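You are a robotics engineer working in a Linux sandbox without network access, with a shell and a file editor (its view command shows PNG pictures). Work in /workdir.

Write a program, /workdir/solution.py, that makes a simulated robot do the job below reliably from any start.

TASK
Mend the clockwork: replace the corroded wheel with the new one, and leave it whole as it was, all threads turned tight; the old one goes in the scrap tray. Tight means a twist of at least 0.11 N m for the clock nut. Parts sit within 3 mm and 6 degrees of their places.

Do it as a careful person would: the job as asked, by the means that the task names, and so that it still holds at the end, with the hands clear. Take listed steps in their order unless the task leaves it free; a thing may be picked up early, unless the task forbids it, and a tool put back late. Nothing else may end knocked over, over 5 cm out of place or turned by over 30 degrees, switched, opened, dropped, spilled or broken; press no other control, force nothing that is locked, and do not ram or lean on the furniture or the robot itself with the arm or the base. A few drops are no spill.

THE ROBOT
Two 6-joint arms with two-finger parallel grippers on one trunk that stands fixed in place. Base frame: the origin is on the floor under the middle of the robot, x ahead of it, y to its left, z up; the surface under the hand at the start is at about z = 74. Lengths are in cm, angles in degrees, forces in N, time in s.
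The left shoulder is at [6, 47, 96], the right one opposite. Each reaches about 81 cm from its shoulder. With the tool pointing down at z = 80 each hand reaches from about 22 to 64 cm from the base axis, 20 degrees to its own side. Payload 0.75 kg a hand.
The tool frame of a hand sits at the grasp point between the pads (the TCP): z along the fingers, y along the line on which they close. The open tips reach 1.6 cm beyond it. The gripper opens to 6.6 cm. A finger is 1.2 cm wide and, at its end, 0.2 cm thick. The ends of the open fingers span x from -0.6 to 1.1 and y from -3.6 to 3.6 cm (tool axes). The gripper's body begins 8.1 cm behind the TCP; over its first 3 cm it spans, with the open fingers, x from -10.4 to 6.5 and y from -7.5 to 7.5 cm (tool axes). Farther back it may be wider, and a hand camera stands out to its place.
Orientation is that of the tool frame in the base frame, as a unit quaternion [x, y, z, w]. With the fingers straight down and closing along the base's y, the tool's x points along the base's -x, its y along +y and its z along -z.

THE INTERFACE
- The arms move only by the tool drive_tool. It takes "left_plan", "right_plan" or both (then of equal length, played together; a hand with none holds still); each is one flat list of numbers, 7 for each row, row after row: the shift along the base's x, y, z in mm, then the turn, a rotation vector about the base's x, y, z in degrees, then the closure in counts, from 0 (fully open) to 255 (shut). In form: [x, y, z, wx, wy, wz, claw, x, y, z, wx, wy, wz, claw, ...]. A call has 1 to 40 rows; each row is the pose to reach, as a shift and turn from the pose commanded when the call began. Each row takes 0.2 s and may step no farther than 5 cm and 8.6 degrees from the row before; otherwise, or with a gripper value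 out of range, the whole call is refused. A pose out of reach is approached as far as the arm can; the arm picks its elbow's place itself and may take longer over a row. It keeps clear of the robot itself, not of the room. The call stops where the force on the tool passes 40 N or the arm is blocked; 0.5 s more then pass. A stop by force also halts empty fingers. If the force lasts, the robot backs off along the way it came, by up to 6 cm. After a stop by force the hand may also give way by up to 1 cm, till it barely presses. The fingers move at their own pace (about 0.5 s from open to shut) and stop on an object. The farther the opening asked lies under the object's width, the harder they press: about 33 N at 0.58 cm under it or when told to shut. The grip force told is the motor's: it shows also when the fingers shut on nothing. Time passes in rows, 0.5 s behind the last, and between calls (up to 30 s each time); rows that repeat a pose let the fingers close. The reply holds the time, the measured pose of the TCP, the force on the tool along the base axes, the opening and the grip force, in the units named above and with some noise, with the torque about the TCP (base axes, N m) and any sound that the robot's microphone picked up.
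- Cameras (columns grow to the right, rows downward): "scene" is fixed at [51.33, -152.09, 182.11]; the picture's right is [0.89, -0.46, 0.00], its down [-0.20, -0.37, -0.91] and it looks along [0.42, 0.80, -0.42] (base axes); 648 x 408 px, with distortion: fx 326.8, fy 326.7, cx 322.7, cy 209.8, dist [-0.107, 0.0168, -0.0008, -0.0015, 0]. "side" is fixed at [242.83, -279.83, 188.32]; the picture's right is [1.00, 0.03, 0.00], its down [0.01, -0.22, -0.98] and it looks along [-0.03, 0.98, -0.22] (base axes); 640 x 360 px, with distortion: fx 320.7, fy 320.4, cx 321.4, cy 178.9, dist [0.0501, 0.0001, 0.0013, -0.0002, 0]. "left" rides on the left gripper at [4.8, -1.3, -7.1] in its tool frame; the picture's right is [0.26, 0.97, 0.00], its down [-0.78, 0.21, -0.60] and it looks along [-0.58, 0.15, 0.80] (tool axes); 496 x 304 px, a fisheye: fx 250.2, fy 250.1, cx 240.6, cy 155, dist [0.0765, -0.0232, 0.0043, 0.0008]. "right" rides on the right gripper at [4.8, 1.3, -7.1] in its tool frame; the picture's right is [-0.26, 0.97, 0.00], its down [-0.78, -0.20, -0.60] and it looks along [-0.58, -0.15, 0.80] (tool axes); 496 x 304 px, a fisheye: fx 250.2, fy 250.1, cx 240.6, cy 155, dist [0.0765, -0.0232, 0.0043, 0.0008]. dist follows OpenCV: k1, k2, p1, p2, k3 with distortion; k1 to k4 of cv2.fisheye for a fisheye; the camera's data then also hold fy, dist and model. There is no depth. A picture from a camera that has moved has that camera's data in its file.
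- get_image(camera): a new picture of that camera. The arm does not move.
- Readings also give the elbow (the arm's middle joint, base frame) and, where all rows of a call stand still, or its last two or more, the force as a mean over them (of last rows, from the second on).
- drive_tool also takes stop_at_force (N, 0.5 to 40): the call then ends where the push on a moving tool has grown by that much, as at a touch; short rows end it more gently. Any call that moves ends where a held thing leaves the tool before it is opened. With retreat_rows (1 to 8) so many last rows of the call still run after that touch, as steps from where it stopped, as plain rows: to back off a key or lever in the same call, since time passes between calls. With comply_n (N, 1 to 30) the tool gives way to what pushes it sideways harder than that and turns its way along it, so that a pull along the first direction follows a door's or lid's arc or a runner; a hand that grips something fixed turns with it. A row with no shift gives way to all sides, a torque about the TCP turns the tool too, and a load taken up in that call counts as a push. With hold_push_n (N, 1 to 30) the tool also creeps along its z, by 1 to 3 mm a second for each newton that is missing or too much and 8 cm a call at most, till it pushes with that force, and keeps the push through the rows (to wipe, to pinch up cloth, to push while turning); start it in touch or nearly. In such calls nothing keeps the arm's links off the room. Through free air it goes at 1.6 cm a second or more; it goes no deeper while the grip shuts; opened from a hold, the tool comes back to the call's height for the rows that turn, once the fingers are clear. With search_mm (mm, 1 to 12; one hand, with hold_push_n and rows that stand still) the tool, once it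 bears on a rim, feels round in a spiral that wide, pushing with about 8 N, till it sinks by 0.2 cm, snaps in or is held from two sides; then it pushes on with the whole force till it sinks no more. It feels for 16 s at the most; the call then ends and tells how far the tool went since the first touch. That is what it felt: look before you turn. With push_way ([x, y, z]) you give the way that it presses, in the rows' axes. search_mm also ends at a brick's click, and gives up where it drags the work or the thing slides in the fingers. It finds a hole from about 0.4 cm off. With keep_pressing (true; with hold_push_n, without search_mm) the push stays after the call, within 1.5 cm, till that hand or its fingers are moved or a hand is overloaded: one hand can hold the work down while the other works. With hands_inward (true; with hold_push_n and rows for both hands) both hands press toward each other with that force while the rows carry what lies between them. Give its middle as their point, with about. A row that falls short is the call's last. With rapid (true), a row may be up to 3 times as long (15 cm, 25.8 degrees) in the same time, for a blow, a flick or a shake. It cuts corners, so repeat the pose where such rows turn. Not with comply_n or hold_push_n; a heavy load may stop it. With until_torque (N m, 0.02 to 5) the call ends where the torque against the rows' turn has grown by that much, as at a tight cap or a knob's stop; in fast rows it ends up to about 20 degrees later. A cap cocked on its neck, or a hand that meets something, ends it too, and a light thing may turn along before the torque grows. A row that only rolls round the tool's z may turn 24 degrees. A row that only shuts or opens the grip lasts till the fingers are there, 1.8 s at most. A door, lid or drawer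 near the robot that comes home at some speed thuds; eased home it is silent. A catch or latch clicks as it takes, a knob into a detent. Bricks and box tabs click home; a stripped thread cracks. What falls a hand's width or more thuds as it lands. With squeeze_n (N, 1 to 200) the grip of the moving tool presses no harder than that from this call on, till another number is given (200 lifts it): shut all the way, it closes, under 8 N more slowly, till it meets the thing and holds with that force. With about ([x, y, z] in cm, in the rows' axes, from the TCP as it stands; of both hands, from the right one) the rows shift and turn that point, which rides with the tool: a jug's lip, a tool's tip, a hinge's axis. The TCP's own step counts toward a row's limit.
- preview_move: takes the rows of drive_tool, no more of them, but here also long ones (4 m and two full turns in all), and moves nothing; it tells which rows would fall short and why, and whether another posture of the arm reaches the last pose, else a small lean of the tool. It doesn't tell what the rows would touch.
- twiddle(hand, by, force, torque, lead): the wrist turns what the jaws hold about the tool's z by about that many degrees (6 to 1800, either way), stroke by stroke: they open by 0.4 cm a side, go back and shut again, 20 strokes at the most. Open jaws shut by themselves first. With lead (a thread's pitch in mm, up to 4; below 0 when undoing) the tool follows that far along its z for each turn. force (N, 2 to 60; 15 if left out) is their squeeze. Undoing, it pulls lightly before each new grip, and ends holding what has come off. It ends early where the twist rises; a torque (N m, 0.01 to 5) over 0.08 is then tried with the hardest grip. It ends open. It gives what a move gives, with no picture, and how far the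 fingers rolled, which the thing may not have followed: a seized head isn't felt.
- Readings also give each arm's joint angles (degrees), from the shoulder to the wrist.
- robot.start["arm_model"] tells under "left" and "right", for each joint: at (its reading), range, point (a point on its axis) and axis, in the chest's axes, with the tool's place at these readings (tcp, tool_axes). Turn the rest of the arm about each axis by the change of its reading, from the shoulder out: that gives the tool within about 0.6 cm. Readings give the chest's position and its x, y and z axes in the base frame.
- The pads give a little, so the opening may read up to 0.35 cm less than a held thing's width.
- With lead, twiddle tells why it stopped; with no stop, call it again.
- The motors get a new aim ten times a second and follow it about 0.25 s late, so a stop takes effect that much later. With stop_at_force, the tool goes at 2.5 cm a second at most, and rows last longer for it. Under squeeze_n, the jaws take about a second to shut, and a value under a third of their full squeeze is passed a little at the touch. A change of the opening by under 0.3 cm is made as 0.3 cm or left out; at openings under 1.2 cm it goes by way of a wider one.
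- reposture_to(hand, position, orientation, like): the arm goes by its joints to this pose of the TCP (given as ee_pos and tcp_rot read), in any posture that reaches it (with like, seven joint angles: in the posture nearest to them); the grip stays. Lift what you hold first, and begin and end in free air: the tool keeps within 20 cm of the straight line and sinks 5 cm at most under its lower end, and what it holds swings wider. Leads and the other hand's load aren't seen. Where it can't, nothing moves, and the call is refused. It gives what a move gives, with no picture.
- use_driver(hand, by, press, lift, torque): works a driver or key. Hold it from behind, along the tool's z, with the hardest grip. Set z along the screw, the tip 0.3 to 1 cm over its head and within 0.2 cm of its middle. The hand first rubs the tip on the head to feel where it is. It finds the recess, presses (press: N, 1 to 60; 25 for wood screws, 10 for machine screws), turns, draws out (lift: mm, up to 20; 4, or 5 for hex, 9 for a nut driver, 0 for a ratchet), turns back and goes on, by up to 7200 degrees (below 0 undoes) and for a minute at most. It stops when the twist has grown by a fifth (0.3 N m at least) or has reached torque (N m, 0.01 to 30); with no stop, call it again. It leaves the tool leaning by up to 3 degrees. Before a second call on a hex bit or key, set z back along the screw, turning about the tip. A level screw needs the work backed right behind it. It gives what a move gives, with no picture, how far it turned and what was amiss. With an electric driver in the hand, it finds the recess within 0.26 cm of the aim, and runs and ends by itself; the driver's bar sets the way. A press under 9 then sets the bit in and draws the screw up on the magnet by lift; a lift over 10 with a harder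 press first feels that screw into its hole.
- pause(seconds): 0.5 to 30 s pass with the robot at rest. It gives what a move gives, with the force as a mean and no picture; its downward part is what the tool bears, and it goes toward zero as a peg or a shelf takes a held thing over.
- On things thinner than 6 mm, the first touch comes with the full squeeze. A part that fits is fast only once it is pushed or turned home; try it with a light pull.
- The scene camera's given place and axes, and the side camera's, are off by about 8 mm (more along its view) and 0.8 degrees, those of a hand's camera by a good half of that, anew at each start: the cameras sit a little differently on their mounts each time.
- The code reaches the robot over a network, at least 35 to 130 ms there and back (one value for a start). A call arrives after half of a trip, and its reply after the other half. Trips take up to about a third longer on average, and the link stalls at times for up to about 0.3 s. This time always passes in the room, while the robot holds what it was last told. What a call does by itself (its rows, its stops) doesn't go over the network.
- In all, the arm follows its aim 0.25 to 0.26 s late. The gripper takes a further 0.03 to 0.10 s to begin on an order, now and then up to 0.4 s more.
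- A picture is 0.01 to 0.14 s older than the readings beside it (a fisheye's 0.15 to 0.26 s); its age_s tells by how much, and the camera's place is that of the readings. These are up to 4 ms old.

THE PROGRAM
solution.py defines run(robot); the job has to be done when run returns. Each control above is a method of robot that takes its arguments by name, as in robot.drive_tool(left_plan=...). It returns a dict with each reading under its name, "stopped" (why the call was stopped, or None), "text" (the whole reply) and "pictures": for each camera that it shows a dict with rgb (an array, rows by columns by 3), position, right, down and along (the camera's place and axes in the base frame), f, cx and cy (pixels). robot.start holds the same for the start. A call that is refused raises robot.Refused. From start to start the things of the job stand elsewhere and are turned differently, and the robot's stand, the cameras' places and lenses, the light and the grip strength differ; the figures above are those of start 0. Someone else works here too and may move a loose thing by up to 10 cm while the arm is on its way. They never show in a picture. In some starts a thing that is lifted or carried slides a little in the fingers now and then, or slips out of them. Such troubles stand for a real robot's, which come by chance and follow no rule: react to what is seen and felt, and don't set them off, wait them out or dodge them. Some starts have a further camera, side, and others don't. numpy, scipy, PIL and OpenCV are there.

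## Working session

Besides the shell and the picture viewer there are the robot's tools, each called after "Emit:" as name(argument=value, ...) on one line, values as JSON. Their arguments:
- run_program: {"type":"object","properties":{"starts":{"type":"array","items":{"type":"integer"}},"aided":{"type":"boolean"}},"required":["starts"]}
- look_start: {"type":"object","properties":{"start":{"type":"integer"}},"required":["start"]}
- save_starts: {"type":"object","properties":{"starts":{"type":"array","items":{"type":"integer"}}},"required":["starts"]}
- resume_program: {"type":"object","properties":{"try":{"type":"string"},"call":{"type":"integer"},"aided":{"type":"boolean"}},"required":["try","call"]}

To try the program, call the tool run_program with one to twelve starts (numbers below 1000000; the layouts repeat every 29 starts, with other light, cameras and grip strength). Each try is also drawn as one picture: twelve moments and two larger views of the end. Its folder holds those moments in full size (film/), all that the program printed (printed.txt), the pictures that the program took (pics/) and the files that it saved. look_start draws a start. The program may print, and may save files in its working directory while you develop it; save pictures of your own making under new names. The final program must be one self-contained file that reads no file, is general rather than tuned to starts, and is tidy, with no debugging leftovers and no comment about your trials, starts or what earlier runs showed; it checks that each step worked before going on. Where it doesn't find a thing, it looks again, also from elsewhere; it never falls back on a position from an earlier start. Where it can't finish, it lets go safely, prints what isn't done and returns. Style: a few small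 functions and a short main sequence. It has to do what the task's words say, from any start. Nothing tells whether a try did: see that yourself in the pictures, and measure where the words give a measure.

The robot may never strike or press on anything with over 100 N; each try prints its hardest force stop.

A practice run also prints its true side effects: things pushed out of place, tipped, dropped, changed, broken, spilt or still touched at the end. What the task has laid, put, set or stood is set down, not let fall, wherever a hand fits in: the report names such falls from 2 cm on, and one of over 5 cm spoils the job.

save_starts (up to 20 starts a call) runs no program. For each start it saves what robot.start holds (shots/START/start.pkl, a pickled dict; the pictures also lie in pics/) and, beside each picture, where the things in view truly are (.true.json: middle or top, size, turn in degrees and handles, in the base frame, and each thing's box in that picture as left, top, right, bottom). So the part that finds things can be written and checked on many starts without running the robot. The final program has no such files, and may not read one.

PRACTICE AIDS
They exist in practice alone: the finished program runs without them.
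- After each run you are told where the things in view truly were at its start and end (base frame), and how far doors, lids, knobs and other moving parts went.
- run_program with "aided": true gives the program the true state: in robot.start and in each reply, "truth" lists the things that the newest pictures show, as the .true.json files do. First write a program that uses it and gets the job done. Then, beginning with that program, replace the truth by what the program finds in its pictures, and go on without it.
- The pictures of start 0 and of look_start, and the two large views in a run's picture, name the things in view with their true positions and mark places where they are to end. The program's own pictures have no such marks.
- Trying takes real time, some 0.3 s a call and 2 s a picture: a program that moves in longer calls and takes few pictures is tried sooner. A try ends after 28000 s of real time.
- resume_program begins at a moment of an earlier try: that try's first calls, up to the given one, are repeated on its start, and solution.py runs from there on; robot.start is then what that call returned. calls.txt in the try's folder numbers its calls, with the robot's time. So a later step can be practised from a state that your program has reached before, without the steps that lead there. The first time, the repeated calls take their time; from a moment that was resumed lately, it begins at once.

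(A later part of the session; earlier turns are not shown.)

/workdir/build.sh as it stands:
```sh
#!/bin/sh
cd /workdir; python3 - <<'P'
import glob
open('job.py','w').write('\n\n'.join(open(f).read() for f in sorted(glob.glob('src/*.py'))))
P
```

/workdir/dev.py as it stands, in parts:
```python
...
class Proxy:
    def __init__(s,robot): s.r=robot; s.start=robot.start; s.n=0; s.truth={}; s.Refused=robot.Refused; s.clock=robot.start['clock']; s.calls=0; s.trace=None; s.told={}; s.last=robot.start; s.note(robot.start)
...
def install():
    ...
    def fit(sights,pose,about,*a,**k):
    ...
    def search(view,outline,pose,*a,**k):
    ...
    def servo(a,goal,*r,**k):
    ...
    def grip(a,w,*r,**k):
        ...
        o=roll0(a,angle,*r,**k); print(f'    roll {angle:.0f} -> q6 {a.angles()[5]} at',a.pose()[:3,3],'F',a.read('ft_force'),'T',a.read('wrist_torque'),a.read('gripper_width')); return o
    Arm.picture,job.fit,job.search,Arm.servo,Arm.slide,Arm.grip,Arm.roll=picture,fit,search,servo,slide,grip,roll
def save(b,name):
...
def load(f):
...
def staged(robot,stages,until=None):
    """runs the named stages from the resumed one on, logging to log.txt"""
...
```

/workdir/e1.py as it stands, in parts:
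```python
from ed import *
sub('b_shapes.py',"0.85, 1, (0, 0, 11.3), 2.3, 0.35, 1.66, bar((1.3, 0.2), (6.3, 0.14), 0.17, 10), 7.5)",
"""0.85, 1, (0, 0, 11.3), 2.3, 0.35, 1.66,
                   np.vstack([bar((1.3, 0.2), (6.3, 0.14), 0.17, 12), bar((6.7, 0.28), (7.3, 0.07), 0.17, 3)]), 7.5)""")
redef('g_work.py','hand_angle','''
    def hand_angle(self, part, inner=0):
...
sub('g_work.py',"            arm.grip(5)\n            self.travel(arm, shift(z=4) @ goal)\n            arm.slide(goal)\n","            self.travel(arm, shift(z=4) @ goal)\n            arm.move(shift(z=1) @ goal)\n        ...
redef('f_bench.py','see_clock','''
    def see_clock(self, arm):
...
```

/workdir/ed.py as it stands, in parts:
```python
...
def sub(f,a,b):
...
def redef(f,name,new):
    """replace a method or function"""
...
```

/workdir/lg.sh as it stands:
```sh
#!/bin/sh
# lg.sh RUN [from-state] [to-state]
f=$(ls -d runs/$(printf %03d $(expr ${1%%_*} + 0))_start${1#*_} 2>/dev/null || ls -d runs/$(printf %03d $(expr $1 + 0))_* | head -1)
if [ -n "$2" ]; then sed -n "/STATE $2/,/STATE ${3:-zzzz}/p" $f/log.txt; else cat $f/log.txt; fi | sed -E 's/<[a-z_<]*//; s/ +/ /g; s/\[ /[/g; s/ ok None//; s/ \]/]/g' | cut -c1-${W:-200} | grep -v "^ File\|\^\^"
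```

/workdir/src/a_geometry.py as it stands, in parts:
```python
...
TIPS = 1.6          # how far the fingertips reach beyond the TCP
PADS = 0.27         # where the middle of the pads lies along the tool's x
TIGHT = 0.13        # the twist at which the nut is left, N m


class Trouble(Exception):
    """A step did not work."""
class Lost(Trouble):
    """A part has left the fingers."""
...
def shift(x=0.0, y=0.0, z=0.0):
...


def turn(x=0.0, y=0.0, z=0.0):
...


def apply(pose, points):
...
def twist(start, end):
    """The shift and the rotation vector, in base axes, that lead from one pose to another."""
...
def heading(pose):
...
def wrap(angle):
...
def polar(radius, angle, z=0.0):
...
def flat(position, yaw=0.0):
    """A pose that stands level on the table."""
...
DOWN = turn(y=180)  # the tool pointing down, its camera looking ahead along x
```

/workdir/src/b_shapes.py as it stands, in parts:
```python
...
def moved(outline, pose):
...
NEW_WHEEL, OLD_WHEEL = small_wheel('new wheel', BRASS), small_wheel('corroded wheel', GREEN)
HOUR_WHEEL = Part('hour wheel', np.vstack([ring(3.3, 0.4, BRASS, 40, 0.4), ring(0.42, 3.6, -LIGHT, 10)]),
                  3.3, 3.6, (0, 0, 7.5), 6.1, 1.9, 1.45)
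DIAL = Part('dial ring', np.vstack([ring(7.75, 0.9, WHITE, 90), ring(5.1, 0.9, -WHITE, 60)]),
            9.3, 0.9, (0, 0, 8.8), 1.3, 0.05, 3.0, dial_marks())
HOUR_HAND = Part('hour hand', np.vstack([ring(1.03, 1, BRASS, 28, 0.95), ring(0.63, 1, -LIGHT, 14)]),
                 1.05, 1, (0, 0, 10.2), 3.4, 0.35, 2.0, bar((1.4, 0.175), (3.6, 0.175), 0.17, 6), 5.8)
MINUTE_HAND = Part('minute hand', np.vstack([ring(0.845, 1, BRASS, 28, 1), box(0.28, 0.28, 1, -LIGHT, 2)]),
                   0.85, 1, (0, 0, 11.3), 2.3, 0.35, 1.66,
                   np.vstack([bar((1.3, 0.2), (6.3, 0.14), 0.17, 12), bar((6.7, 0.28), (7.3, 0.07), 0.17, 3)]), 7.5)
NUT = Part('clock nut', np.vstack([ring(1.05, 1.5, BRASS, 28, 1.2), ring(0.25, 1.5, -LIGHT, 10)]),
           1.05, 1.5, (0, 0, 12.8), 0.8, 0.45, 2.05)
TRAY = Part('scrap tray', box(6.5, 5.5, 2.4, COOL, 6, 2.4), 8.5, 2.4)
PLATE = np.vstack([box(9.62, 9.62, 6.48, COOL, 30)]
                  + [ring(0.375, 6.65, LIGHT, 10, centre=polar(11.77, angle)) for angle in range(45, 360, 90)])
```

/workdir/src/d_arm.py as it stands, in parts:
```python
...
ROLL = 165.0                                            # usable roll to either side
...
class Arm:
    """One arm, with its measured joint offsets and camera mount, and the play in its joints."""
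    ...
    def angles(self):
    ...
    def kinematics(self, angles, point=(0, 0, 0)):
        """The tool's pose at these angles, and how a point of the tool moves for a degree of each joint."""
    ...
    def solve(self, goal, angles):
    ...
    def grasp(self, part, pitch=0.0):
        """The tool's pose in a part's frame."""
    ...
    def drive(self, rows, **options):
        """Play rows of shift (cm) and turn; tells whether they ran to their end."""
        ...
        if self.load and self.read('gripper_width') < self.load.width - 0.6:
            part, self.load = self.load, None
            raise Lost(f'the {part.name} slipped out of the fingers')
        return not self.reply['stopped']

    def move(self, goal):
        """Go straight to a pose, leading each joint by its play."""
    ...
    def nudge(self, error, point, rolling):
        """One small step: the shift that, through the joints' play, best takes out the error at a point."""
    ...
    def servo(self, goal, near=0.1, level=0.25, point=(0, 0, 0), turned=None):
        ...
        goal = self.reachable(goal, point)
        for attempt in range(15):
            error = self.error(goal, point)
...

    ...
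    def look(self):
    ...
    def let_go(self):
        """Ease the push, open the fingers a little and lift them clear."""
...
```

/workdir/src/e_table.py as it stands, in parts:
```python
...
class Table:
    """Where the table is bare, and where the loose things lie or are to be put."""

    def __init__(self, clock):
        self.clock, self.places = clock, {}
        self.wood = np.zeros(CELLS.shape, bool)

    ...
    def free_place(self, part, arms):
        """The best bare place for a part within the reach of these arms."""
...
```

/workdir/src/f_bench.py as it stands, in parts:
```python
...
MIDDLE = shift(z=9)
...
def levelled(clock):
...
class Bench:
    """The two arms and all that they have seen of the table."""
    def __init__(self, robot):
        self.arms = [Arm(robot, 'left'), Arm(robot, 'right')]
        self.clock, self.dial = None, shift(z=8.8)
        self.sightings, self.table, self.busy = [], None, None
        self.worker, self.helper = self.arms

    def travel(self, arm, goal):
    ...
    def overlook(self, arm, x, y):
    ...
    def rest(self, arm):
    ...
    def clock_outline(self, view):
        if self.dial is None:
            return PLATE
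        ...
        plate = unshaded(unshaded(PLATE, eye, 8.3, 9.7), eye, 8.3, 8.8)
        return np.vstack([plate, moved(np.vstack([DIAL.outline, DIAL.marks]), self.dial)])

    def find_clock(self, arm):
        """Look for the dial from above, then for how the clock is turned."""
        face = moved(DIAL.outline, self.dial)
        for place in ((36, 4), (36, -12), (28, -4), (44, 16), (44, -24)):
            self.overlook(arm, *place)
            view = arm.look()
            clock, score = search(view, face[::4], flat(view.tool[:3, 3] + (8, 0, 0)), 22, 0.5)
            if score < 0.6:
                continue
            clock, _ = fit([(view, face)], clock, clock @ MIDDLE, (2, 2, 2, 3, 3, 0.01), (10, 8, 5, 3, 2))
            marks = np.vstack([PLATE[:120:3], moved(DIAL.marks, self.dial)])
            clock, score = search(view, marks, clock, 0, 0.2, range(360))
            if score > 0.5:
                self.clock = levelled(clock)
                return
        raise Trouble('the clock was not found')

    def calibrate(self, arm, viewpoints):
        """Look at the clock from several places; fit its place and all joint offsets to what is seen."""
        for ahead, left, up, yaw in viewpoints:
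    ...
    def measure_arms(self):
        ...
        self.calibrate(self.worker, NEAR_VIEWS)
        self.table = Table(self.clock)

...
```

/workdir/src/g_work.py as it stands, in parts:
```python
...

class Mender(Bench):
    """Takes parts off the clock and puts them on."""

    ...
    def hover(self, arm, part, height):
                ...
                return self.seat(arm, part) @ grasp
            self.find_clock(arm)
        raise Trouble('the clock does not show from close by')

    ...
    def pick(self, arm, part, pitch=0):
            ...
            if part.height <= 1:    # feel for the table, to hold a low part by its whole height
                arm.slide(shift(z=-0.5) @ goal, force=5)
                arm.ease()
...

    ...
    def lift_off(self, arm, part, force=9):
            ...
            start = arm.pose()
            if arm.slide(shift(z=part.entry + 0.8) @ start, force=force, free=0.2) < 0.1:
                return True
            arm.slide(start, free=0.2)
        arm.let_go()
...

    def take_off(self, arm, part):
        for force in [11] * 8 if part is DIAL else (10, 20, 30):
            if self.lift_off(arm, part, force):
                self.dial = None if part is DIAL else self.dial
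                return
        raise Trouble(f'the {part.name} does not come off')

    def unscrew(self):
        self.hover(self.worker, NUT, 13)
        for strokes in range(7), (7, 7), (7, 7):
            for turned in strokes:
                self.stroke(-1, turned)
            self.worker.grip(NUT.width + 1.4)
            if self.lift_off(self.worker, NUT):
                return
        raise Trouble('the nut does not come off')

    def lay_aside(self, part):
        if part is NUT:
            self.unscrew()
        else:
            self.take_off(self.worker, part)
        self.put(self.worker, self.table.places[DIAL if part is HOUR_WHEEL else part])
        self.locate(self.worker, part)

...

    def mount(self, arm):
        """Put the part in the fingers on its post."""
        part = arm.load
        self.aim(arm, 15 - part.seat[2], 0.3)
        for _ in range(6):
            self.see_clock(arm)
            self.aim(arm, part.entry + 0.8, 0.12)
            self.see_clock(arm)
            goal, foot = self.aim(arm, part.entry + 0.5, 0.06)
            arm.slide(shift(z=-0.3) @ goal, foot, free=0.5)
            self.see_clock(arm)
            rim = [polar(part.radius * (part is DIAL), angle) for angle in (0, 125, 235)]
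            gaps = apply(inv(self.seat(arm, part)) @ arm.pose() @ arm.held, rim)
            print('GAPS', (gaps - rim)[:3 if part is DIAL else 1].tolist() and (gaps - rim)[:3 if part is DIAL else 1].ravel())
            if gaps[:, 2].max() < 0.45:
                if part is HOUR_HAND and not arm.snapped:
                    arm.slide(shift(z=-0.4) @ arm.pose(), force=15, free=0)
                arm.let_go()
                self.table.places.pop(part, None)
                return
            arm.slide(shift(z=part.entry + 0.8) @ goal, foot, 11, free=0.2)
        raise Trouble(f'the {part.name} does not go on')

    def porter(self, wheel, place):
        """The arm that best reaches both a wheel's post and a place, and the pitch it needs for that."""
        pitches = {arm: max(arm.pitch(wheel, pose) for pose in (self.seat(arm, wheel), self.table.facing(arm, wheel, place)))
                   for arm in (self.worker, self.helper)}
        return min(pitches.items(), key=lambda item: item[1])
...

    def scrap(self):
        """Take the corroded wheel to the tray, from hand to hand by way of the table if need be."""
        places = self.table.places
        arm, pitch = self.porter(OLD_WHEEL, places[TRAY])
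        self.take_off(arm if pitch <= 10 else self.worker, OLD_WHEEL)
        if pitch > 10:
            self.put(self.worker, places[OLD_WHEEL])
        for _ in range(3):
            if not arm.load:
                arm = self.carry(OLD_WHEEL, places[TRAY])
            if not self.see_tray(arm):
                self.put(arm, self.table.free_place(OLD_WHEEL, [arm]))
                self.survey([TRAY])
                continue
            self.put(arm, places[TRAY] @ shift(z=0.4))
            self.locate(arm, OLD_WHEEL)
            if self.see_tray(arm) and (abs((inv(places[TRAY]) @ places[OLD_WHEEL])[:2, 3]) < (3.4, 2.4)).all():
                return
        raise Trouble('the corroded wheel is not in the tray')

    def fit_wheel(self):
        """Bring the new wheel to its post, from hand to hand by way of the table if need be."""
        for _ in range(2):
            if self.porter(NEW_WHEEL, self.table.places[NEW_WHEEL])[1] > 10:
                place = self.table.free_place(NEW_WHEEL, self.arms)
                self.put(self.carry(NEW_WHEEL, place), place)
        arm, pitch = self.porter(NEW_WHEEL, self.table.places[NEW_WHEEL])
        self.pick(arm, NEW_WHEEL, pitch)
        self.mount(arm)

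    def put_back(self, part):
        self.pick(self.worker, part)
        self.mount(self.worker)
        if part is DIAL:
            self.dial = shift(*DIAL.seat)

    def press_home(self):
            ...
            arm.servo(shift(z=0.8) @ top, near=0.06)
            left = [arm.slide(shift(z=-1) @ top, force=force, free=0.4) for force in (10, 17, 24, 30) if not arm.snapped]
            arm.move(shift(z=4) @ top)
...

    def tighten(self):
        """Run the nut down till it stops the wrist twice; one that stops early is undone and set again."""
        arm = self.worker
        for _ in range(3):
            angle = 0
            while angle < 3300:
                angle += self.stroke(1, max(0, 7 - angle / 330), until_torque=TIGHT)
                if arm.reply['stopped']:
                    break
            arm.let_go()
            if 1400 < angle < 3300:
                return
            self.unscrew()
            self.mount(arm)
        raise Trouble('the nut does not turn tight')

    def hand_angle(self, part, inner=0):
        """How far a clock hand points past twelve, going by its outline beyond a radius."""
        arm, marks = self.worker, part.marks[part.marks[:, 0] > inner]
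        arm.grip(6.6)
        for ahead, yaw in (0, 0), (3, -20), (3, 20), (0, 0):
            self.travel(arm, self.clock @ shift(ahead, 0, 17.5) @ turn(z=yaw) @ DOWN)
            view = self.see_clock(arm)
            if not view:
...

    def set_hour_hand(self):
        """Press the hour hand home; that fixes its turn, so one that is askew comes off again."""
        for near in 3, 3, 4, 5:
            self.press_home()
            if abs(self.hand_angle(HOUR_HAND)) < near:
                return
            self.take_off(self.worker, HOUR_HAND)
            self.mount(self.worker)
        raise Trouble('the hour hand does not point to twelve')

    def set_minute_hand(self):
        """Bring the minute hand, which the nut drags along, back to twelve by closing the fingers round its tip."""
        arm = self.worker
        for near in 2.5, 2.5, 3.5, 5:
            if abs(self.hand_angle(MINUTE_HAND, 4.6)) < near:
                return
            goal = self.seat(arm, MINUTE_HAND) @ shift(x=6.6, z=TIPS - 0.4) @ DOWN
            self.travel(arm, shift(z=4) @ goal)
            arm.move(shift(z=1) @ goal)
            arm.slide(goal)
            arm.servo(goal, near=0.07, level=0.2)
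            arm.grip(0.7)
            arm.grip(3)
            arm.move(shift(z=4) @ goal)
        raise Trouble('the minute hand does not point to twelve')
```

```bash
cd /workdir; W=400 ./lg.sh 47 | grep -v "search see\|search settle\|fit settle\|servo" | tail -n +12 | head -90
```

```text
 slide pick 5 calls left 0.06 err [0.32 0.05 -0.06 -0.1 -0.02 -0.26] z/F 0.00/2 -0.20/1 -0.45/0 -0.64/1 -1.15/2
 grip grab 1.98 33.3 N at [46.28 -36.02 75.81] F [-2.2, -0.6, 1.7]
 truth hour hand [47.7, -36.5, 78.9] yaw -1 tilt 1 z [78.3, 79.4]
HELD [0.21 -0.04 1.85 -0.02 0.76 0.81]
 truth hour hand [43.1, -1.4, 89.7] yaw 2 tilt 1 z [89.1, 90.2]
 [2] fit see_clock share 0.86 at [41.16 -1.36 73.81] yaw 2.6 tilt 0.1 moved [-0.17 -0.06 -0.19 -0.03 0.07 0.21]
 truth hour hand [43.0, -1.8, 88.4] yaw 2 tilt 1 z [87.9, 89.0]
 [3] fit see_clock share 0.86 at [41.55 -1.38 74.03] yaw 2.4 tilt 0.0 moved [0.39 -0.02 0.03 0.01 0.03 -0.16]
 slide 16 calls left -0.32 err [0.2 0.09 0.32 0.23 -1. 0.2] z/F 0.00/-1 0.02/0 -0.72/0 -0.79/0 -1.13/0 -1.67/-0 -1.96/1 -2.04/-0 -2.30/1 -2.39/0 -1.65/-1 -2.00/-1 -2.02/-0 -2.04/0 -2.54/1 -3.25/-0
 truth hour hand [43.3, -1.9, 85.8] yaw 2 tilt 1 z [85.3, 86.4]
 [4] fit see_clock share 0.88 at [41.51 -1.43 73.89] yaw 2.4 tilt 0.1 moved [-0.03 -0.05 -0.11 -0.01 0.07 0.03]
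HELD [0.2 -0.03 1.86 0.01 0.21 1.08]
TRIAL 0 gap [0.11 -0.04 1.16 -0.06 0.27 0.1]
 >> drive_tool the right tool went since the first touch: [-0.22, 0.02, -0.79] | stopped in row 2 (right hand): it sank and bears again, or is held from two sides; the commanded pose is now the measured one
SEARCHED 2 13.899999999999977 [0.01 -0. 0.17 1.06 -0.56 1.17] [1.6, 3.7, 4.3]
 truth hour wheel [41.1, -2.0, 83.3] yaw -1 tilt 0 z [81.5, 85.1]
 truth hour hand [43.4, -1.8, 84.6] yaw 3 tilt 6 z [83.7, 85.4]
 [5] fit see_clock share 0.87 at [41.52 -1.42 73.88] yaw 2.5 tilt 0.1 moved [0.01 0. -0.12 0. 0.07 0.03]
AFTER [-0.02 -0.01 0.15 0.91 2.17 1.07] HELD [0.12 -0.03 1.9 0.1 -2.52 1.17] False
 slide 7 calls left -0.06 err [-0.22 0.12 -0.06 -0.71 -2.43 -0.47] z/F 0.00/3 0.09/0 0.44/-1 0.47/-1 0.71/-2 1.02/-1 1.36/-2
 truth hour wheel [41.0, -1.9, 83.3] yaw -1 tilt 0 z [81.5, 85.1]
 truth hour hand [43.6, -2.0, 85.9] yaw 2 tilt 6 z [85.0, 86.8]
 [6] fit see_clock share 0.87 at [41.53 -1.41 73.9] yaw 2.4 tilt 0.1 moved [0.01 0.02 -0.1 -0.01 0.07 -0.04]
HELD [0.11 -0.04 1.88 0.16 -4.52 1.61]
TRIAL 1 gap [-0.11 0.12 1.34 0.21 -0.55 -0.]
 >> drive_tool the right tool went since the first touch: [0.01, -0.2, -0.84] | stopped in row 2 (right hand): it sank and bears again, or is held from two sides; the commanded pose is now the measured one
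SEARCHED 4 10.399999999999977 [0.01 0.05 0.11 1.39 -1.69 -0.6] [1.2, 3.5, 3.4]
 truth hour wheel [41.1, -1.9, 83.3] yaw -1 tilt 0 z [81.5, 85.1]
 truth hour hand [43.4, -2.0, 84.9] yaw -2 tilt 1 z [84.3, 85.4]
 [7] fit see_clock share 0.78 at [41.52 -1.42 73.91] yaw 2.4 tilt 0.0 moved [-0.01 -0.01 -0.09 -0.01 0.04 -0.05]
AFTER [-0.01 0.06 0.17 1.02 -2.01 -4.34] HELD [0.16 -0.03 1.81 0.74 -4.12 5.37] False
 slide 8 calls left -0.47 err [0.05 -0.12 -0.47 -0.34 1.44 -0.19] z/F 0.00/2 0.13/-2 0.13/0 0.13/-1 0.30/-3 0.58/-3 0.97/-2 1.75/-2
 truth hour wheel [41.1, -2.0, 83.3] yaw -1 tilt 0 z [81.5, 85.1]
 truth hour hand [43.4, -1.7, 86.6] yaw 3 tilt 2 z [86.1, 87.2]
 [8] fit see_clock share 0.87 at [41.44 -1.35 73.98] yaw 2.6 tilt 0.1 moved [-0.09 0.07 -0.02 -0. 0.06 0.24]
HELD [0.11 -0.04 1.8 1.1 -6.67 4.99]
TRIAL 2 gap [-0.05 -0.18 1.45 -0.27 0.97 -0.59]
 >> drive_tool the right tool went since the first touch: [0.07, 0.01, -0.65] | stopped in row 2 (right hand): it sank and bears again, or is held from two sides; the commanded pose is now the measured one
SEARCHED 1 12.600000000000023 [-0.01 -0.05 0.13 0.58 0.2 -0.75] [0.3, 0.2, 2.3]
 truth hour wheel [41.1, -1.9, 83.3] yaw -1 tilt 0 z [81.5, 85.1]
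 truth hour hand [43.4, -1.9, 84.9] yaw 2 tilt 2 z [84.3, 85.5]
 [9] fit see_clock share 0.76 at [41.54 -1.39 73.92] yaw 2.4 tilt 0.0 moved [0.1 -0.05 -0.08 0.02 0.04 -0.2]
AFTER [-0.09 -0. 0.19 0.33 -1.29 4.33] HELD [0.14 -0.05 1.81 1.11 -5.23 0.09] False
 slide 7 calls left -0.12 err [0.02 -0.06 -0.12 -0.29 0.84 -0.06] z/F 0.00/1 0.00/2 0.32/-0 0.47/-1 0.85/-2 1.19/-1 1.45/-2
 truth hour hand [43.4, -1.9, 86.3] yaw -3 tilt 1 z [85.7, 86.8]
 [10] fit see_clock share 0.82 at [41.42 -1.37 73.96] yaw 2.8 tilt 0.1 moved [-0.12 0.03 -0.04 -0.03 0.04 0.41]
HELD [0.14 -0.05 1.79 1.64 -5.53 4.9]
TRIAL 3 gap [0.14 0.07 1.39 0.11 0.13 0.09]
 >> drive_tool the right tool went since the first touch: [-0.09, -0.2, -0.93] | stopped in row 2 (right hand): it sank and bears again, or is held from two sides; the commanded pose is now the measured one
SEARCHED 3 11.5 [0.08 -0.02 0.09 0.58 -0.19 0.13] [-0.2, -0.3, 4.3]
 truth hour wheel [41.1, -1.9, 83.3] yaw -3 tilt 1 z [81.5, 85.1]
 truth hour hand [43.4, -1.8, 84.6] yaw 2 tilt 6 z [83.7, 85.4]
 [11] fit see_clock share 0.80 at [41.51 -1.41 73.9] yaw 2.4 tilt 0.1 moved [0.1 -0.05 -0.1 0.01 0.06 -0.41]
AFTER [-0.05 0.03 0.13 0.26 4.06 2.94] HELD [0.04 -0.06 1.82 1.6 -9.84 2.58] False
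 slide 4 calls left -0.05 err [0.07 -0.03 -0.05 0.13 -4.93 -0.14] z/F 0.00/-0 0.32/-1 0.42/-2 0.56/-2
 truth hour wheel [41.1, -1.9, 83.3] yaw -2 tilt 0 z [81.5, 85.1]
 truth hour hand [43.4, -1.9, 85.9] yaw -1 tilt 7 z [85.0, 86.8]
 [12] fit see_clock share 0.87 at [41.42 -1.37 73.91] yaw 2.7 tilt 0.1 moved [-0.09 0.04 -0.09 -0. 0.08 0.24]
HELD [0.05 -0.06 1.77 2.12 -11.94 5.7]
TRIAL 4 gap [-0.09 -0.06 1.26 0.89 -0.91 -0.1]
 >> drive_tool the right tool went since the first touch: [-0.1, -0.18, -0.56] | stopped in row 2 (right hand): it sank and bears again, or is held from two sides; the commanded pose is now the measured one
SEARCHED 2 6.0 [0.01 -0.05 0.43 1.32 -1.24 0.29] [-2.3, -3.6, -0.8]
 truth hour wheel [41.1, -1.9, 83.3] yaw -3 tilt 0 z [81.5, 85.1]
 truth hour hand [43.4, -1.8, 85.1] yaw 3 tilt 1 z [84.5, 85.7]
 [13] fit see_clock share 0.85 at [41.46 -1.44 73.93] yaw 2.7 tilt 0.1 moved [0.04 -0.07 -0.07 -0.01 0.1 0.07]
AFTER [-0.02 0.02 0.4 1.52 -0.62 -7.98] HELD [0.03 -0.05 1.78 2.84 -12.31 13.91] False
 slide 2 calls left -0.01 err [-0.1 -0.03 -0.01 0.63 0.86 -0.07] z/F 0.00/-1 0.25/-1
 truth hour hand [43.6, -1.5, 86.2] yaw 11 tilt 1 z [85.6, 86.7]
 [14] fit see_clock share 0.90 at [41.58 -1.46 73.93] yaw 2.3 tilt 0.1 moved [0.12 -0.02 -0.07 0.01 0.07 -0.41]
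HELD [0.03 -0.05 1.78 2.84 -12.31 13.91]
TRIAL 5 gap [0.08 -0.05 1.47 -0.55 -0.54 0.03]
 >> drive_tool the right tool went since the first touch: [-0.22, -0.11, -0.89] | stopped in row 2 (right hand): it sank and bears again, or is held from two sides; the commanded pose is now the measured one
SEARCHED 4 12.600000000000023 [-0.07 0.12 0.16 0.97 -1.99 0.55] [-1.1, -1.3, 3.8]
 truth hour wheel [41.1, -1.9, 83.3] yaw -2 tilt 0 z [81.5, 85.1]
 truth hour hand [43.4, -1.5, 84.8] yaw 10 tilt 1 z [84.3, 85.3]
 [15] fit see_clock share 0.77 at [41.52 -1.42 73.93] yaw 2.5 tilt 0.1 moved [-0.06 0.04 -0.07 0.01 0.09 0.18]
AFTER [-0.01 0.08 0.15 0.96 -2.01 0.38] HELD [0.03 -0.05 1.78 2.84 -12.31 13.91] False
 slide 5 calls left -0.28 err [-0.03 -0.12 -0.28 -0.28 1.28 0.07] z/F 0.00/-1 0.27/-0 0.56/-2 0.93/-2 1.30/-2
 truth hour hand [43.5, -1.4, 86.4] yaw 9 tilt 1 z [85.8, 86.9]
 [16] fit see_clock share 0.89 at [41.5 -1.41 73.93] yaw 2.4 tilt 0.0 moved [-0.02 0.01 -0.07 0.02 0.04 -0.08]
HELD [0.01 -0.05 1.76 1.74 -14.23 6.4]
TRIAL 6 gap [0. 0.1 1.31 -0. -0.36 -0.11]
 >> drive_tool the right tool went since the first touch: [-0.04, -0.24, -1.12] | stopped in row 2 (right hand): it sank and bears again, or is held from two sides; the commanded pose is now the measured one
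SEARCHED 1 13.600000000000023 [-0.01 0.06 0.15 0.42 -1.16 0.55] [-0.7, -1.1, 3.6]
 truth hour hand [43.5, -1.8, 84.8] yaw 2 tilt 0 z [84.3, 85.3]
 [17] fit see_clock share 0.78 at [41.51 -1.4 73.91] yaw 2.5 tilt 0.1 moved [0.01 0.01 -0.09 0.01 0.07 0.12]
AFTER [-0.06 0.05 0.19 0.1 0.54 4.48] HELD [-0.01 -0.05 1.74 1.41 -16.04 2.38] False
 slide 5 calls left -0.25 err [-0.06 -0.07 -0.25 -0.5 -1.38 0.11] z/F 0.00/-1 0.31/-1 0.34/-2 0.90/-2 1.33/-3
 truth hour wheel [41.1, -1.9, 83.3] yaw -3 tilt 0 z [81.5, 85.1]
 truth hour hand [43.6, -2.0, 86.3] yaw -3 tilt 1 z [85.7, 86.9]
```

```bash
cd /workdir && cat runs/*/log.txt runs/*/printed.txt 2>/dev/null | grep ">>" | sed -E 's/[-0-9.]+/N/g' | sort | uniq -c | sort -rn | cut -c1-260 | head -30; grep -h -B2 -A3 "torque" runs/04[0-3]*/log.txt | cut -c1-220 | head -60
```

```text
     39    >> drive_tool stops so far: N, the hardest at N N
     29    >> drive_tool left hand out of reach, approached as far as the arm can: row N (row N: joint N at its end (N is at the shoulder); short by N cm and N degrees)
     20    >> drive_tool right joints allow a turn about the tool's z of: [N, N]
      8    >> drive_tool the right tool went since the first touch: [N, N, N] | stopped in row N (right hand): it sank and bears again, or is held from two sides; the commanded pose is now the measured one
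      8    >> drive_tool heard: snap
      8    >> drive_tool heard: pop
      3    >> drive_tool stopped in row N (right hand): the held thing left the tool; the commanded pose is now the measured one
      2    >> drive_tool stopped in row N (right hand): the torque grew by the amount asked; the commanded pose is now the measured one
      2    >> drive_tool right hand out of reach, approached as far as the arm can: row N (row N: the arm is stretched; short by N cm and N degrees)
      2    >> drive_tool right hand out of reach, approached as far as the arm can: row N (row N: joint N at its end (N is at the shoulder); short by N cm and N degrees) | right joints allow a turn about the tool's z of: [N, N]
      1    >> twiddle heard: pop | fingers rolled: N | strokes: N | stopped: it has come off its thread and is still held
      1    >> drive_tool stops so far: N, the hardest at N N | stopped in row N (right hand): the force on the tool passed its limit at N N (the readings are from after the stop); the commanded pose is now the measured one
      1    >> drive_tool right hand out of reach, approached as far as the arm can: row N (row N: the arm is stretched; short by N cm and N degrees) | right joints allow a turn about the tool's z of: [N, N]
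    servo stroke<tighten 2 calls ok None err [ 0.03 -0.01  0.01  0.11  0.12 -0.49]
    grip stroke<tighten 2.04 22.9 N at [43.28 -8.67 88.37] F [1.9, 1.0, -0.2]
   >> drive_tool stopped in row 14 (right hand): the torque grew by the amount asked; the commanded pose is now the measured one
    roll 330 -> q6 94.6 at [43.08 -8.6  88.3 ] F [-1.6, -0.8, 0.3] T [0.05, -0.03, -0.22] 2.04
=== STATE tight t=961.0 calls 222
      truth minute hand [46.0, -10.5, 85.8] yaw -26 tilt 0 z [85.3, 86.3]
```

```bash
cd /workdir && python3 - <<'P'
from ed import *
sub('a_geometry.py',"TIGHT = 0.13        # the twist at which the nut is left, N m\n","")
sub('d_arm.py',"""            part, self.load = self.load, None
            raise Lost(f'the {part.name} slipped out of the fingers')
""","""            raise Lost(f'the {self.load.name} slipped out of the fingers')
""")
sub('d_arm.py',"for attempt in range(15):","for attempt in range(12):")
redef('d_arm.py','roll','''
    def feel(self):
        """Feel round on a rim till the load sinks in."""
        self.drive([np.zeros(6)] * 2, hold_push_n=2, search_mm=4, push_way=[0, 0, -1])

    def roll(self, angle, rise=0.0, centre=0.0, **options):
        """Turn clockwise, as seen from above, about a point on the tool's x."""
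        count, lever = int(abs(angle) / (8 if centre else 20)) + 1, centre * self.aim[:3, 0]
        rows = [np.r_[0, 0, rise, angle * self.aim[:3, 2]] * min(1, k / count) for k in range(1, count + 2)]
        self.drive([row + np.r_[lever - apply(turn(*row[3:]), lever), 0, 0, 0] for row in rows], **options)
''')
redef('f_bench.py','find_clock','''
    def find_clock(self, arm):
        """Look for the clock from above: by its dial, or by its plate while the dial is off."""
        face, marks = moved(DIAL.outline, shift(*DIAL.seat)), moved(DIAL.marks, shift(*DIAL.seat))
        for place in ((36, 4), (36, -12), (28, -4), (44, 16), (44, -24)):
            self.overlook(arm, *place)
            view = arm.look()
            around = flat(view.tool[:3, 3] + (8, 0, 0), heading(self.clock))
            if DIAL in self.fitted:
                clock, _ = search(view, face[::4], around, 22, 0.5)
                clock, _ = fit([(view, face)], clock, clock @ MIDDLE, (2, 2, 2, 3, 3, 0.01), (10, 8, 5, 3, 2))
                clock, score = search(view, np.vstack([PLATE[:120:3], marks]), clock, 0, 0.2, range(360))
            else:
                clock, score = search(view, PLATE[::3], around, 22, 0.5, range(-42, 43, 3))
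            if score > 0.5:
                self.clock = self.table.clock = levelled(clock)
                return
        raise Trouble('the clock was not found')
''')
sub('f_bench.py',"""        self.clock, self.dial = None, shift(z=8.8)
        self.sightings, self.table, self.busy = [], None, None
""","""        self.clock, self.fitted = np.eye(4), {*FRONT, OLD_WHEEL}    # where the clock is, and the parts on it
        self.sightings, self.table, self.busy = [], Table(), None
""")
sub('f_bench.py',"if self.dial is None:","if DIAL not in self.fitted:")
sub('f_bench.py',"DIAL.marks]), self.dial)","DIAL.marks]), shift(*DIAL.seat))")
sub('f_bench.py',"self.table = Table(self.clock)","self.table.clock = self.clock")
sub('e_table.py',"""    def __init__(self, clock):
        self.clock, self.places = clock, {}""","""    def __init__(self):
        self.clock, self.places = np.eye(4), {}""")
sub('b_shapes.py',"TRAY = Part","FRONT = NUT, MINUTE_HAND, HOUR_HAND, DIAL, HOUR_WHEEL     # what lies over the corroded wheel, from the top down\nTRAY = Part")
G='g_work.py'
sub(G,"arm.slide(shift(z=-0.5) @ goal, force=5)","arm.slide(shift(z=-1) @ goal, force=4.5)")
redef(G,'stroke','''
    def stroke(self, angle, loose, **options):
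        """Turn the nut, which is loose by so many degrees; gives how far it went, and whether its twist stopped it.

        A long stroke turns about the wrist's own axis, a short one holds the nut with the middle of the pads.
        """
        arm, centre = self.worker, PADS * (abs(angle) < 100)
        arm.grip(NUT.width + 1.4)
        arm.roll(-angle / 2 - arm.angles()[5])
        nut = self.clock @ shift(*NUT.seat) @ shift(z=np.interp(loose, (0, THREAD), (-0.5, 0)))
        nut = nut @ turn(z=heading(arm.pose() @ DOWN) - heading(nut)) @ shift(x=centre - PADS)
        arm.servo(nut @ arm.grasp(NUT), 0.12, 0.2)
        if abs(arm.grip(0) - NUT.width) > 0.4:
            raise Trouble('the fingers missed the nut')
        start = arm.angles()[5]
        arm.roll(angle / 2 - start, -0.5 * angle / THREAD, centre, **options)
        return abs(arm.angles()[5] - start), 'torque' in (arm.reply['stopped'] or '')
''')
sub(G,"class Mender(Bench):","THREAD = 2250.0     # how far the nut turns from its first thread to tight\n\n\nclass Mender(Bench):")
redef(G,'take_off','''
    def take_off(self, arm, part):
        for force in {DIAL: [11] * 8, NUT: [9] * 5}.get(part, (10, 20, 30)):
            if self.lift_off(arm, part, force):
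                self.fitted.remove(part)
                return
            if part is NUT:
                self.stroke(-2 * ROLL, THREAD)
                arm.let_go()
        raise Trouble(f'the {part.name} does not come off')

    def fetch(self, arm, part, pitch=0):
        if part in self.fitted:
            self.take_off(arm, part)
        elif arm.load is not part:
            self.pick(arm, part, pitch)
''')
redef(G,'unscrew','''
    def unscrew(self):
        self.hover(self.worker, NUT, 13)
        loose = 0
        while loose < THREAD + 80:
            loose += max(40, self.stroke(-90 if loose < 80 else -2 * ROLL, loose)[0])
        self.worker.let_go()
''')
redef(G,'lay_aside','''
    def lay_aside(self, part):
        place = self.table.places[DIAL] if part is HOUR_WHEEL else self.table.free_place(part, [self.worker])
        self.fetch(self.worker, part)
        self.put(self.worker, place)
        self.locate(self.worker, part)
''')
redef(G,'mount','''
    def mount(self, arm):
        """Put the part in the fingers on its post."""
        part = arm.load
        self.aim(arm, 15 - part.seat[2], 0.3)
        for _ in range(6):
            if not self.see_clock(arm):
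                self.find_clock(arm)
                self.aim(arm, 15 - part.seat[2], 0.3)
                continue
            self.aim(arm, part.entry + 0.8, 0.15)
            self.see_clock(arm)
            goal, foot = self.aim(arm, part.entry + 0.5, 0.07)
            for _ in range(2):
                if arm.slide(shift(z=-0.3) @ goal, foot, 7 if part is DIAL else 4.5, part.entry + 0.3) < 0.75 or part is DIAL:
                    break
                arm.feel()
            self.see_clock(arm)
            rim = [polar(part.radius * (part is DIAL), angle) for angle in (0, 125, 235)]
            if apply(inv(self.seat(arm, part)) @ arm.pose() @ arm.held, rim)[:, 2].max() < 0.45:
                arm.let_go()
                self.fitted.add(part)
                self.table.places.pop(part, None)
                return
            arm.slide(shift(z=part.entry + 0.8) @ goal, foot, 11, 9)
        raise Trouble(f'the {part.name} does not go on')
''')
redef('d_arm.py','slide','''
    def slide(self, goal, point=(0, 0, 0), force=7.0, guided=0.0):
        """Go straight up or down to a goal, unless held back with this force; gives the way that is left.

        The tool steers for the goal, but over the last `guided` cm it lets the work guide it.
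        """
        way = self.error(goal, point)[2]
        sense = np.sign(way)
        for count in range(int(abs(way) / 0.1) + 8):
            error = self.error(goal, point)
            if sense * error[2] < 0.06 or count and -sense * self.read('ft_force')[2] > force:
                break
            step, free = np.array([0, 0, sense * min(0.25, abs(error[2])), 0, 0, 0]), abs(error[2]) > guided
            if free or not count:
                self.nudge(step + free * error * (1, 1, 0, 0, 0, 1), point, True)
            else:
                read, true = (self.kinematics(self.angles() + offsets)[1] for offsets in (0, self.offsets))
                self.drive([read @ np.linalg.solve(true, step)])
        return sense * self.error(goal, point)[2]
''')
sub(G,"@ start, force=force, free=0.2)","@ start, force=force, guided=9)")
sub(G,"arm.slide(start, free=0.2)","arm.slide(start, guided=9)")
sub(G,"force=force, free=0.4)","force=force, guided=1.4)")
redef(G,'scrap','''
    def scrap(self):
        """Take the corroded wheel to the tray, from hand to hand by way of the table if need be."""
        places = self.table.places
        arm, pitch = self.porter(OLD_WHEEL, places[TRAY])
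        if OLD_WHEEL in self.fitted:
            self.take_off(arm if pitch <= 10 else self.worker, OLD_WHEEL)
            if pitch > 10:
                self.put(self.worker, self.table.free_place(OLD_WHEEL, self.arms))
        for _ in range(3):
            if not arm.load:
                arm = self.carry(OLD_WHEEL, places[TRAY])
            if not self.see_tray(arm):
                self.put(arm, self.table.free_place(OLD_WHEEL, [arm]))
                self.survey([TRAY])
                continue
            self.put(arm, places[TRAY] @ shift(z=0.4))
            self.locate(arm, OLD_WHEEL)
            if self.see_tray(arm) and (abs((inv(places[TRAY]) @ places[OLD_WHEEL])[:2, 3]) < (3.4, 2.4)).all():
                return
        raise Trouble('the corroded wheel is not in the tray')
''')
redef(G,'fit_wheel','''
    def fit_wheel(self):
        """Bring the new wheel to its post, from hand to hand by way of the table if need be."""
        for relays in range(3):
            arm, pitch = self.porter(NEW_WHEEL, self.table.places.get(NEW_WHEEL, self.clock))
            if pitch <= 10 or relays == 2 or NEW_WHEEL in self.fitted:
                break
            place = self.table.free_place(NEW_WHEEL, self.arms)
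            self.put(self.carry(NEW_WHEEL, place), place)
        self.fetch(arm, NEW_WHEEL, pitch)
        self.mount(arm)
''')
redef(G,'put_back','''
    def put_back(self, part):
        self.fetch(self.worker, part)
        self.mount(self.worker)
''')
redef(G,'tighten','''
    def tighten(self):
        """Run the nut down and turn it tight; one that binds early is undone and set on again."""
        arm, loose = self.worker, THREAD
        for _ in range(25):
            angle, snug = self.stroke(2 * ROLL, loose, until_torque=0.07)
            loose -= angle
            for torque in (0.13, 0.13, 0.12, 0.11) if snug or loose < 150 else ():
                angle, tight = self.stroke(95, loose, until_torque=torque)
                loose -= angle
                if tight or loose > 800:
                    break
            else:
                continue
            arm.let_go()
            if tight and loose < 800:
                return
            if tight:
                self.unscrew()
                self.put_back(NUT)
                loose = THREAD
        raise Trouble('the nut does not turn tight')
''')
redef(G,'hand_angle','''
    def hand_angle(self, part):
        """How far a clock hand points past twelve."""
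        arm, marks = self.worker, part.marks[part.marks[:, 0] > 4.6 * (part is MINUTE_HAND)]
        arm.grip(6.6)
        for ahead, yaw in (0, 0), (3, -20), (3, 20), (0, 0):
            self.travel(arm, self.clock @ shift(ahead, 0, 17.5) @ turn(z=yaw) @ DOWN)
            view = self.see_clock(arm)
            if not view:
                self.find_clock(arm)
                continue
            pose, score = search(view, marks, self.seat(arm, part), 0, 0.13, np.arange(-30, 30, 0.5))
            pose, share = fit([(view, marks)], pose, pose, (0.01, 0.02, 0.02, 0.1, 0.5, 5), (3, 2, 2))
            if min(score, share) > 0.5:
                return wrap(heading(pose) - heading(self.clock))
        raise Trouble(f'the {part.name} does not show on the dial')

    def straighten(self, part, radius, width):
        """Bring a loose clock hand to twelve by closing the fingers round its blade; tells whether it is there."""
        arm = self.worker
        for near in 2.5, 2.5, 3, 4, 5:
            angle = self.hand_angle(part)
            if abs(angle) < near:
                return True
            goal = self.seat(arm, part) @ shift(x=radius, z=TIPS - 0.4) @ DOWN
            arm.grip(width + 2 + radius * abs(angle) / 28)
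            self.travel(arm, shift(z=4) @ goal)
            arm.move(shift(z=1) @ goal)
            arm.slide(goal)
            self.see_clock(arm)
            arm.servo(self.seat(arm, part) @ shift(x=radius, z=TIPS - 0.4) @ DOWN, near=0.07, level=0.2)
            arm.grip(width)
            arm.grip(3)
            arm.move(shift(z=4) @ goal)
        return False
''')
redef(G,'set_hour_hand','''
    def set_hour_hand(self):
        """Press the hour hand home at twelve; that fixes its turn, so one that is askew comes off again."""
        for near in 3.5, 3.5, 4, 5:
            if not self.worker.snapped:
                self.straighten(HOUR_HAND, 4.2, 1.2)
            self.press_home()
            if abs(self.hand_angle(HOUR_HAND)) < near:
                return
            self.put_back(HOUR_HAND)
        raise Trouble('the hour hand does not point to twelve')
''')
redef(G,'set_minute_hand','''
    def set_minute_hand(self):
        """Bring the minute hand, which the nut drags along, back to twelve."""
        if not self.straighten(MINUTE_HAND, 6.6, 0.7):
            raise Trouble('the minute hand does not point to twelve')

    def find_lost(self, arm):
        """Look for a part that has slipped out of the fingers: on its post, then where it fell."""
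        part, fell = arm.load, arm.pose() @ arm.held
        arm.let_go()
        self.fitted.discard(part)
        self.hover(arm, part, 15)
        if search(arm.look(), part.outline, self.seat(arm, part), 0.5, 0.1)[1] > 0.7:
            self.fitted.add(part)
        else:
            self.table.places[part] = flat(fell[:3, 3], heading(fell))
            self.survey([part])

    def attempt(self, step, *arguments):
        """Do a step, and do it again if a part slips."""
        for _ in range(4):
            try:
                return step(*arguments)
            except Lost:
                self.find_lost(self.busy)
        raise Trouble('the parts keep slipping')
''')
P
./build.sh
cat > full.py <<'P'
import sys; sys.path.insert(0,'/workdir')
from dev import *
nm=lambda p:p.name.replace(' ','_')
S=[('arms',lambda b:b.measure_arms()),('plan',lambda b:b.plan()),('loose',lambda b:b.unscrew())]
S+=[('off_'+nm(p),lambda b,p=p:b.attempt(b.lay_aside,p)) for p in FRONT]
S+=[('scrap',lambda b:b.attempt(b.scrap)),('wheel',lambda b:b.attempt(b.fit_wheel))]
S+=[('on_'+nm(p),lambda b,p=p:b.attempt(b.put_back,p)) for p in (HOUR_WHEEL,DIAL,HOUR_HAND)]
S+=[('set_hour',lambda b:b.set_hour_hand())]
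S+=[('on_'+nm(p),lambda b,p=p:b.attempt(b.put_back,p)) for p in (MINUTE_HAND,NUT)]
S+=[('tight',lambda b:b.tighten()),('set_minute',lambda b:b.set_minute_hand()),('rest',lambda b:b.rest(b.worker))]
def run(robot): staged(robot,S)
P
python3 - <<'P'
from ed import *
sub('/workdir/dev.py',"    Arm.picture,job.fit","""    see0=Bench.see_clock
    def see_clock(b,a):
        v=see0(b,a)
        if a.load: print('  GAP',a.load.name,twist(np.eye(4),inv(b.seat(a,a.load))@a.pose()@a.held),'HELD',twist(DOWN,inv(a.held)))
        return v
    Bench.see_clock=see_clock
    Arm.picture,job.fit""")
P
cp full.py solution.py; python3 -c "import solution"
```

```text
(no output)
```

Emit:
run_program(starts=[2,17,15,1], aided=true)

```text
start 2: the program ran to its end; ended at 625 s after 486 calls; force stops 0; side effects: worn wheel was dropped, not set down; picture: runs/048_start2/film.png
truly, at the start (base frame, cm): clock movement middle [45.8, 8.0, 80.8], turned -143.0 degrees; hour wheel middle [45.8, 8.0, 83.3], turned -143.0 degrees; new wheel middle [55.8, 36.3, 74.9], turned -13.0 degrees; dial ring middle [46.2, 7.4, 83.2], turned -143.0 degrees; minute hand middle [47.8, 5.4, 85.8], turned -143.0 degrees; hour hand middle [47.2, 6.1, 84.7], turned -143.0 degrees; clock nut middle [45.8, 8.0, 87.1], turned -143.0 degrees; corroded wheel middle [46.4, 12.1, 81.7], turned -143.0 degrees; scrap tray top [52.0, -36.0, 74.4], turned -90.0 degrees; scrap tray middle [52.0, -36.0, 75.2], turned -90.0 degrees
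truly, at the end (base frame, cm): clock movement middle [45.8, 8.0, 80.8], turned -143.0 degrees; hour wheel middle [35.5, 29.6, 75.8], turned -124.0 degrees; new wheel middle [55.8, 36.3, 74.9], turned -13.0 degrees; dial ring middle [35.9, 30.3, 74.4], turned -47.0 degrees; minute hand middle [51.1, 26.1, 74.5], turned -122.0 degrees; hour hand middle [45.5, 40.3, 74.5], turned -105.0 degrees; clock nut middle [48.3, 32.8, 74.7], turned 103.0 degrees; corroded wheel middle [40.8, -17.5, 74.9], turned 96.0 degrees; scrap tray top [52.0, -36.0, 74.4], turned -90.0 degrees; scrap tray middle [52.0, -36.0, 75.2], turned -90.0 degrees
done off_hour_wheel Trouble('the corroded wheel was not found') calls 486 pics 48 real 673

start 17: the program ran to its end; ended at 823 s after 676 calls; force stops 0; side effects: none; picture: runs/048_start17/film.png
truly, at the start (base frame, cm): clock movement middle [46.5, 9.6, 80.8], turned -116.0 degrees; hour wheel middle [46.5, 9.6, 83.3], turned -116.0 degrees; new wheel middle [35.8, 32.6, 74.9], turned 149.0 degrees; dial ring middle [47.1, 9.3, 83.2], turned -116.0 degrees; minute hand middle [49.5, 8.2, 85.8], turned -116.0 degrees; hour hand middle [48.6, 8.6, 84.7], turned -116.0 degrees; clock nut middle [46.5, 9.6, 87.1], turned -116.0 degrees; corroded wheel middle [45.1, 13.6, 81.7], turned -116.0 degrees; scrap tray top [52.0, -36.0, 74.4], turned -90.0 degrees; scrap tray middle [52.0, -36.0, 75.2], turned -90.0 degrees
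truly, at the end (base frame, cm): clock movement middle [46.5, 9.6, 80.8], turned -116.0 degrees; hour wheel middle [46.5, 9.6, 83.3], turned -119.0 degrees; new wheel middle [45.1, 13.6, 81.7], turned 103.0 degrees; dial ring middle [48.3, 9.2, 83.8], turned -118.0 degrees; minute hand middle [31.7, 25.5, 74.5], turned -133.0 degrees; hour hand middle [29.8, 17.6, 74.5], turned 164.0 degrees; clock nut middle [37.4, 39.6, 74.7], turned 131.0 degrees; corroded wheel middle [52.3, -36.4, 75.3], turned -166.0 degrees; scrap tray top [52.0, -36.0, 74.4], turned -90.0 degrees; scrap tray middle [52.0, -36.0, 75.2], turned -90.0 degrees
done on_hour_wheel Trouble('the dial ring was not found') calls 676 pics 71 real 839

start 15: the program ran to its end; ended at 1016 s after 836 calls; force stops 0; side effects: none; picture: runs/048_start15/film.png
truly, at the start (base frame, cm): clock movement middle [38.9, 0.6, 80.8], turned -96.0 degrees; hour wheel middle [38.9, 0.6, 83.3], turned -96.0 degrees; new wheel middle [56.7, 13.2, 74.9], turned 162.0 degrees; dial ring middle [39.6, 0.5, 83.2], turned -96.0 degrees; minute hand middle [42.2, 0.3, 85.8], turned -96.0 degrees; hour hand middle [41.2, 0.4, 84.7], turned -96.0 degrees; clock nut middle [38.9, 0.6, 87.1], turned -96.0 degrees; corroded wheel middle [36.2, 3.8, 81.7], turned -96.0 degrees; scrap tray top [52.0, -46.0, 74.4], turned -90.0 degrees
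truly, at the end (base frame, cm): clock movement middle [38.9, 0.6, 80.8], turned -96.0 degrees; hour wheel middle [38.9, 0.6, 83.3], turned -96.0 degrees; new wheel middle [36.3, 3.8, 81.7], turned -160.0 degrees; dial ring middle [39.6, 0.5, 83.2], turned -96.0 degrees; minute hand middle [42.1, -0.2, 85.8], turned -103.0 degrees; hour hand middle [41.2, 0.4, 84.7], turned -95.0 degrees; clock nut middle [38.9, 0.6, 87.1], turned 101.0 degrees; corroded wheel middle [52.4, -46.2, 75.3], turned 127.0 degrees; scrap tray top [52.0, -46.0, 74.4], turned -90.0 degrees; leaflet middle [74.1, 14.5, 87.3], turned 90.0 degrees; scrap tray middle [52.0, -46.0, 75.2], turned -90.0 degrees
done tight Refused('row 1 steps farther than a row can; nothing moved') calls 835 pics 78 real 1118

start 1: the program ran to its end; ended at 839 s after 706 calls; force stops 0; side effects: none; picture: runs/048_start1/film.png
truly, at the start (base frame, cm): clock movement middle [41.0, -3.7, 80.8], turned -95.0 degrees; hour wheel middle [41.0, -3.7, 83.3], turned -95.0 degrees; new wheel middle [52.5, 14.0, 74.9], turned 88.0 degrees; dial ring middle [41.7, -3.8, 83.2], turned -95.0 degrees; minute hand middle [44.3, -4.0, 85.8], turned -95.0 degrees; corroded wheel middle [38.4, -0.5, 81.7], turned -95.0 degrees; scrap tray top [47.0, -41.0, 74.4], turned -90.0 degrees; leaflet middle [69.1, 19.5, 87.3], turned 90.0 degrees
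truly, at the end (base frame, cm): clock movement middle [41.0, -3.7, 80.8], turned -95.0 degrees; hour wheel middle [41.1, -3.7, 83.3], turned -96.0 degrees; new wheel middle [38.4, -0.5, 81.7], turned 128.0 degrees; dial ring middle [41.7, -3.7, 83.2], turned -95.0 degrees; minute hand middle [44.3, -4.0, 85.8], turned -95.0 degrees; hour hand middle [43.4, -3.9, 84.7], turned -94.0 degrees; clock nut middle [28.5, -42.3, 74.7], turned 93.0 degrees; corroded wheel middle [47.4, -41.0, 75.3], turned -135.0 degrees; scrap tray top [47.0, -41.0, 74.4], turned -90.0 degrees; scrap tray middle [47.0, -41.0, 75.2], turned -90.0 degrees; leaflet middle [65.9, -39.9, 87.3], turned -92.0 degrees
done on_minute_hand error("OpenCV(4.12.0) /io/opencv/modules/imgproc/src/imgwarp.cpp:1713: error: (-215:Assertion failed) dst.cols < SHRT_MAX && dst.rows < SHRT_MAX && src.cols < SHRT_MAX && src.rows < SHRT_MAX in function 'remap'\n") calls 706 pics 71 real 925
```

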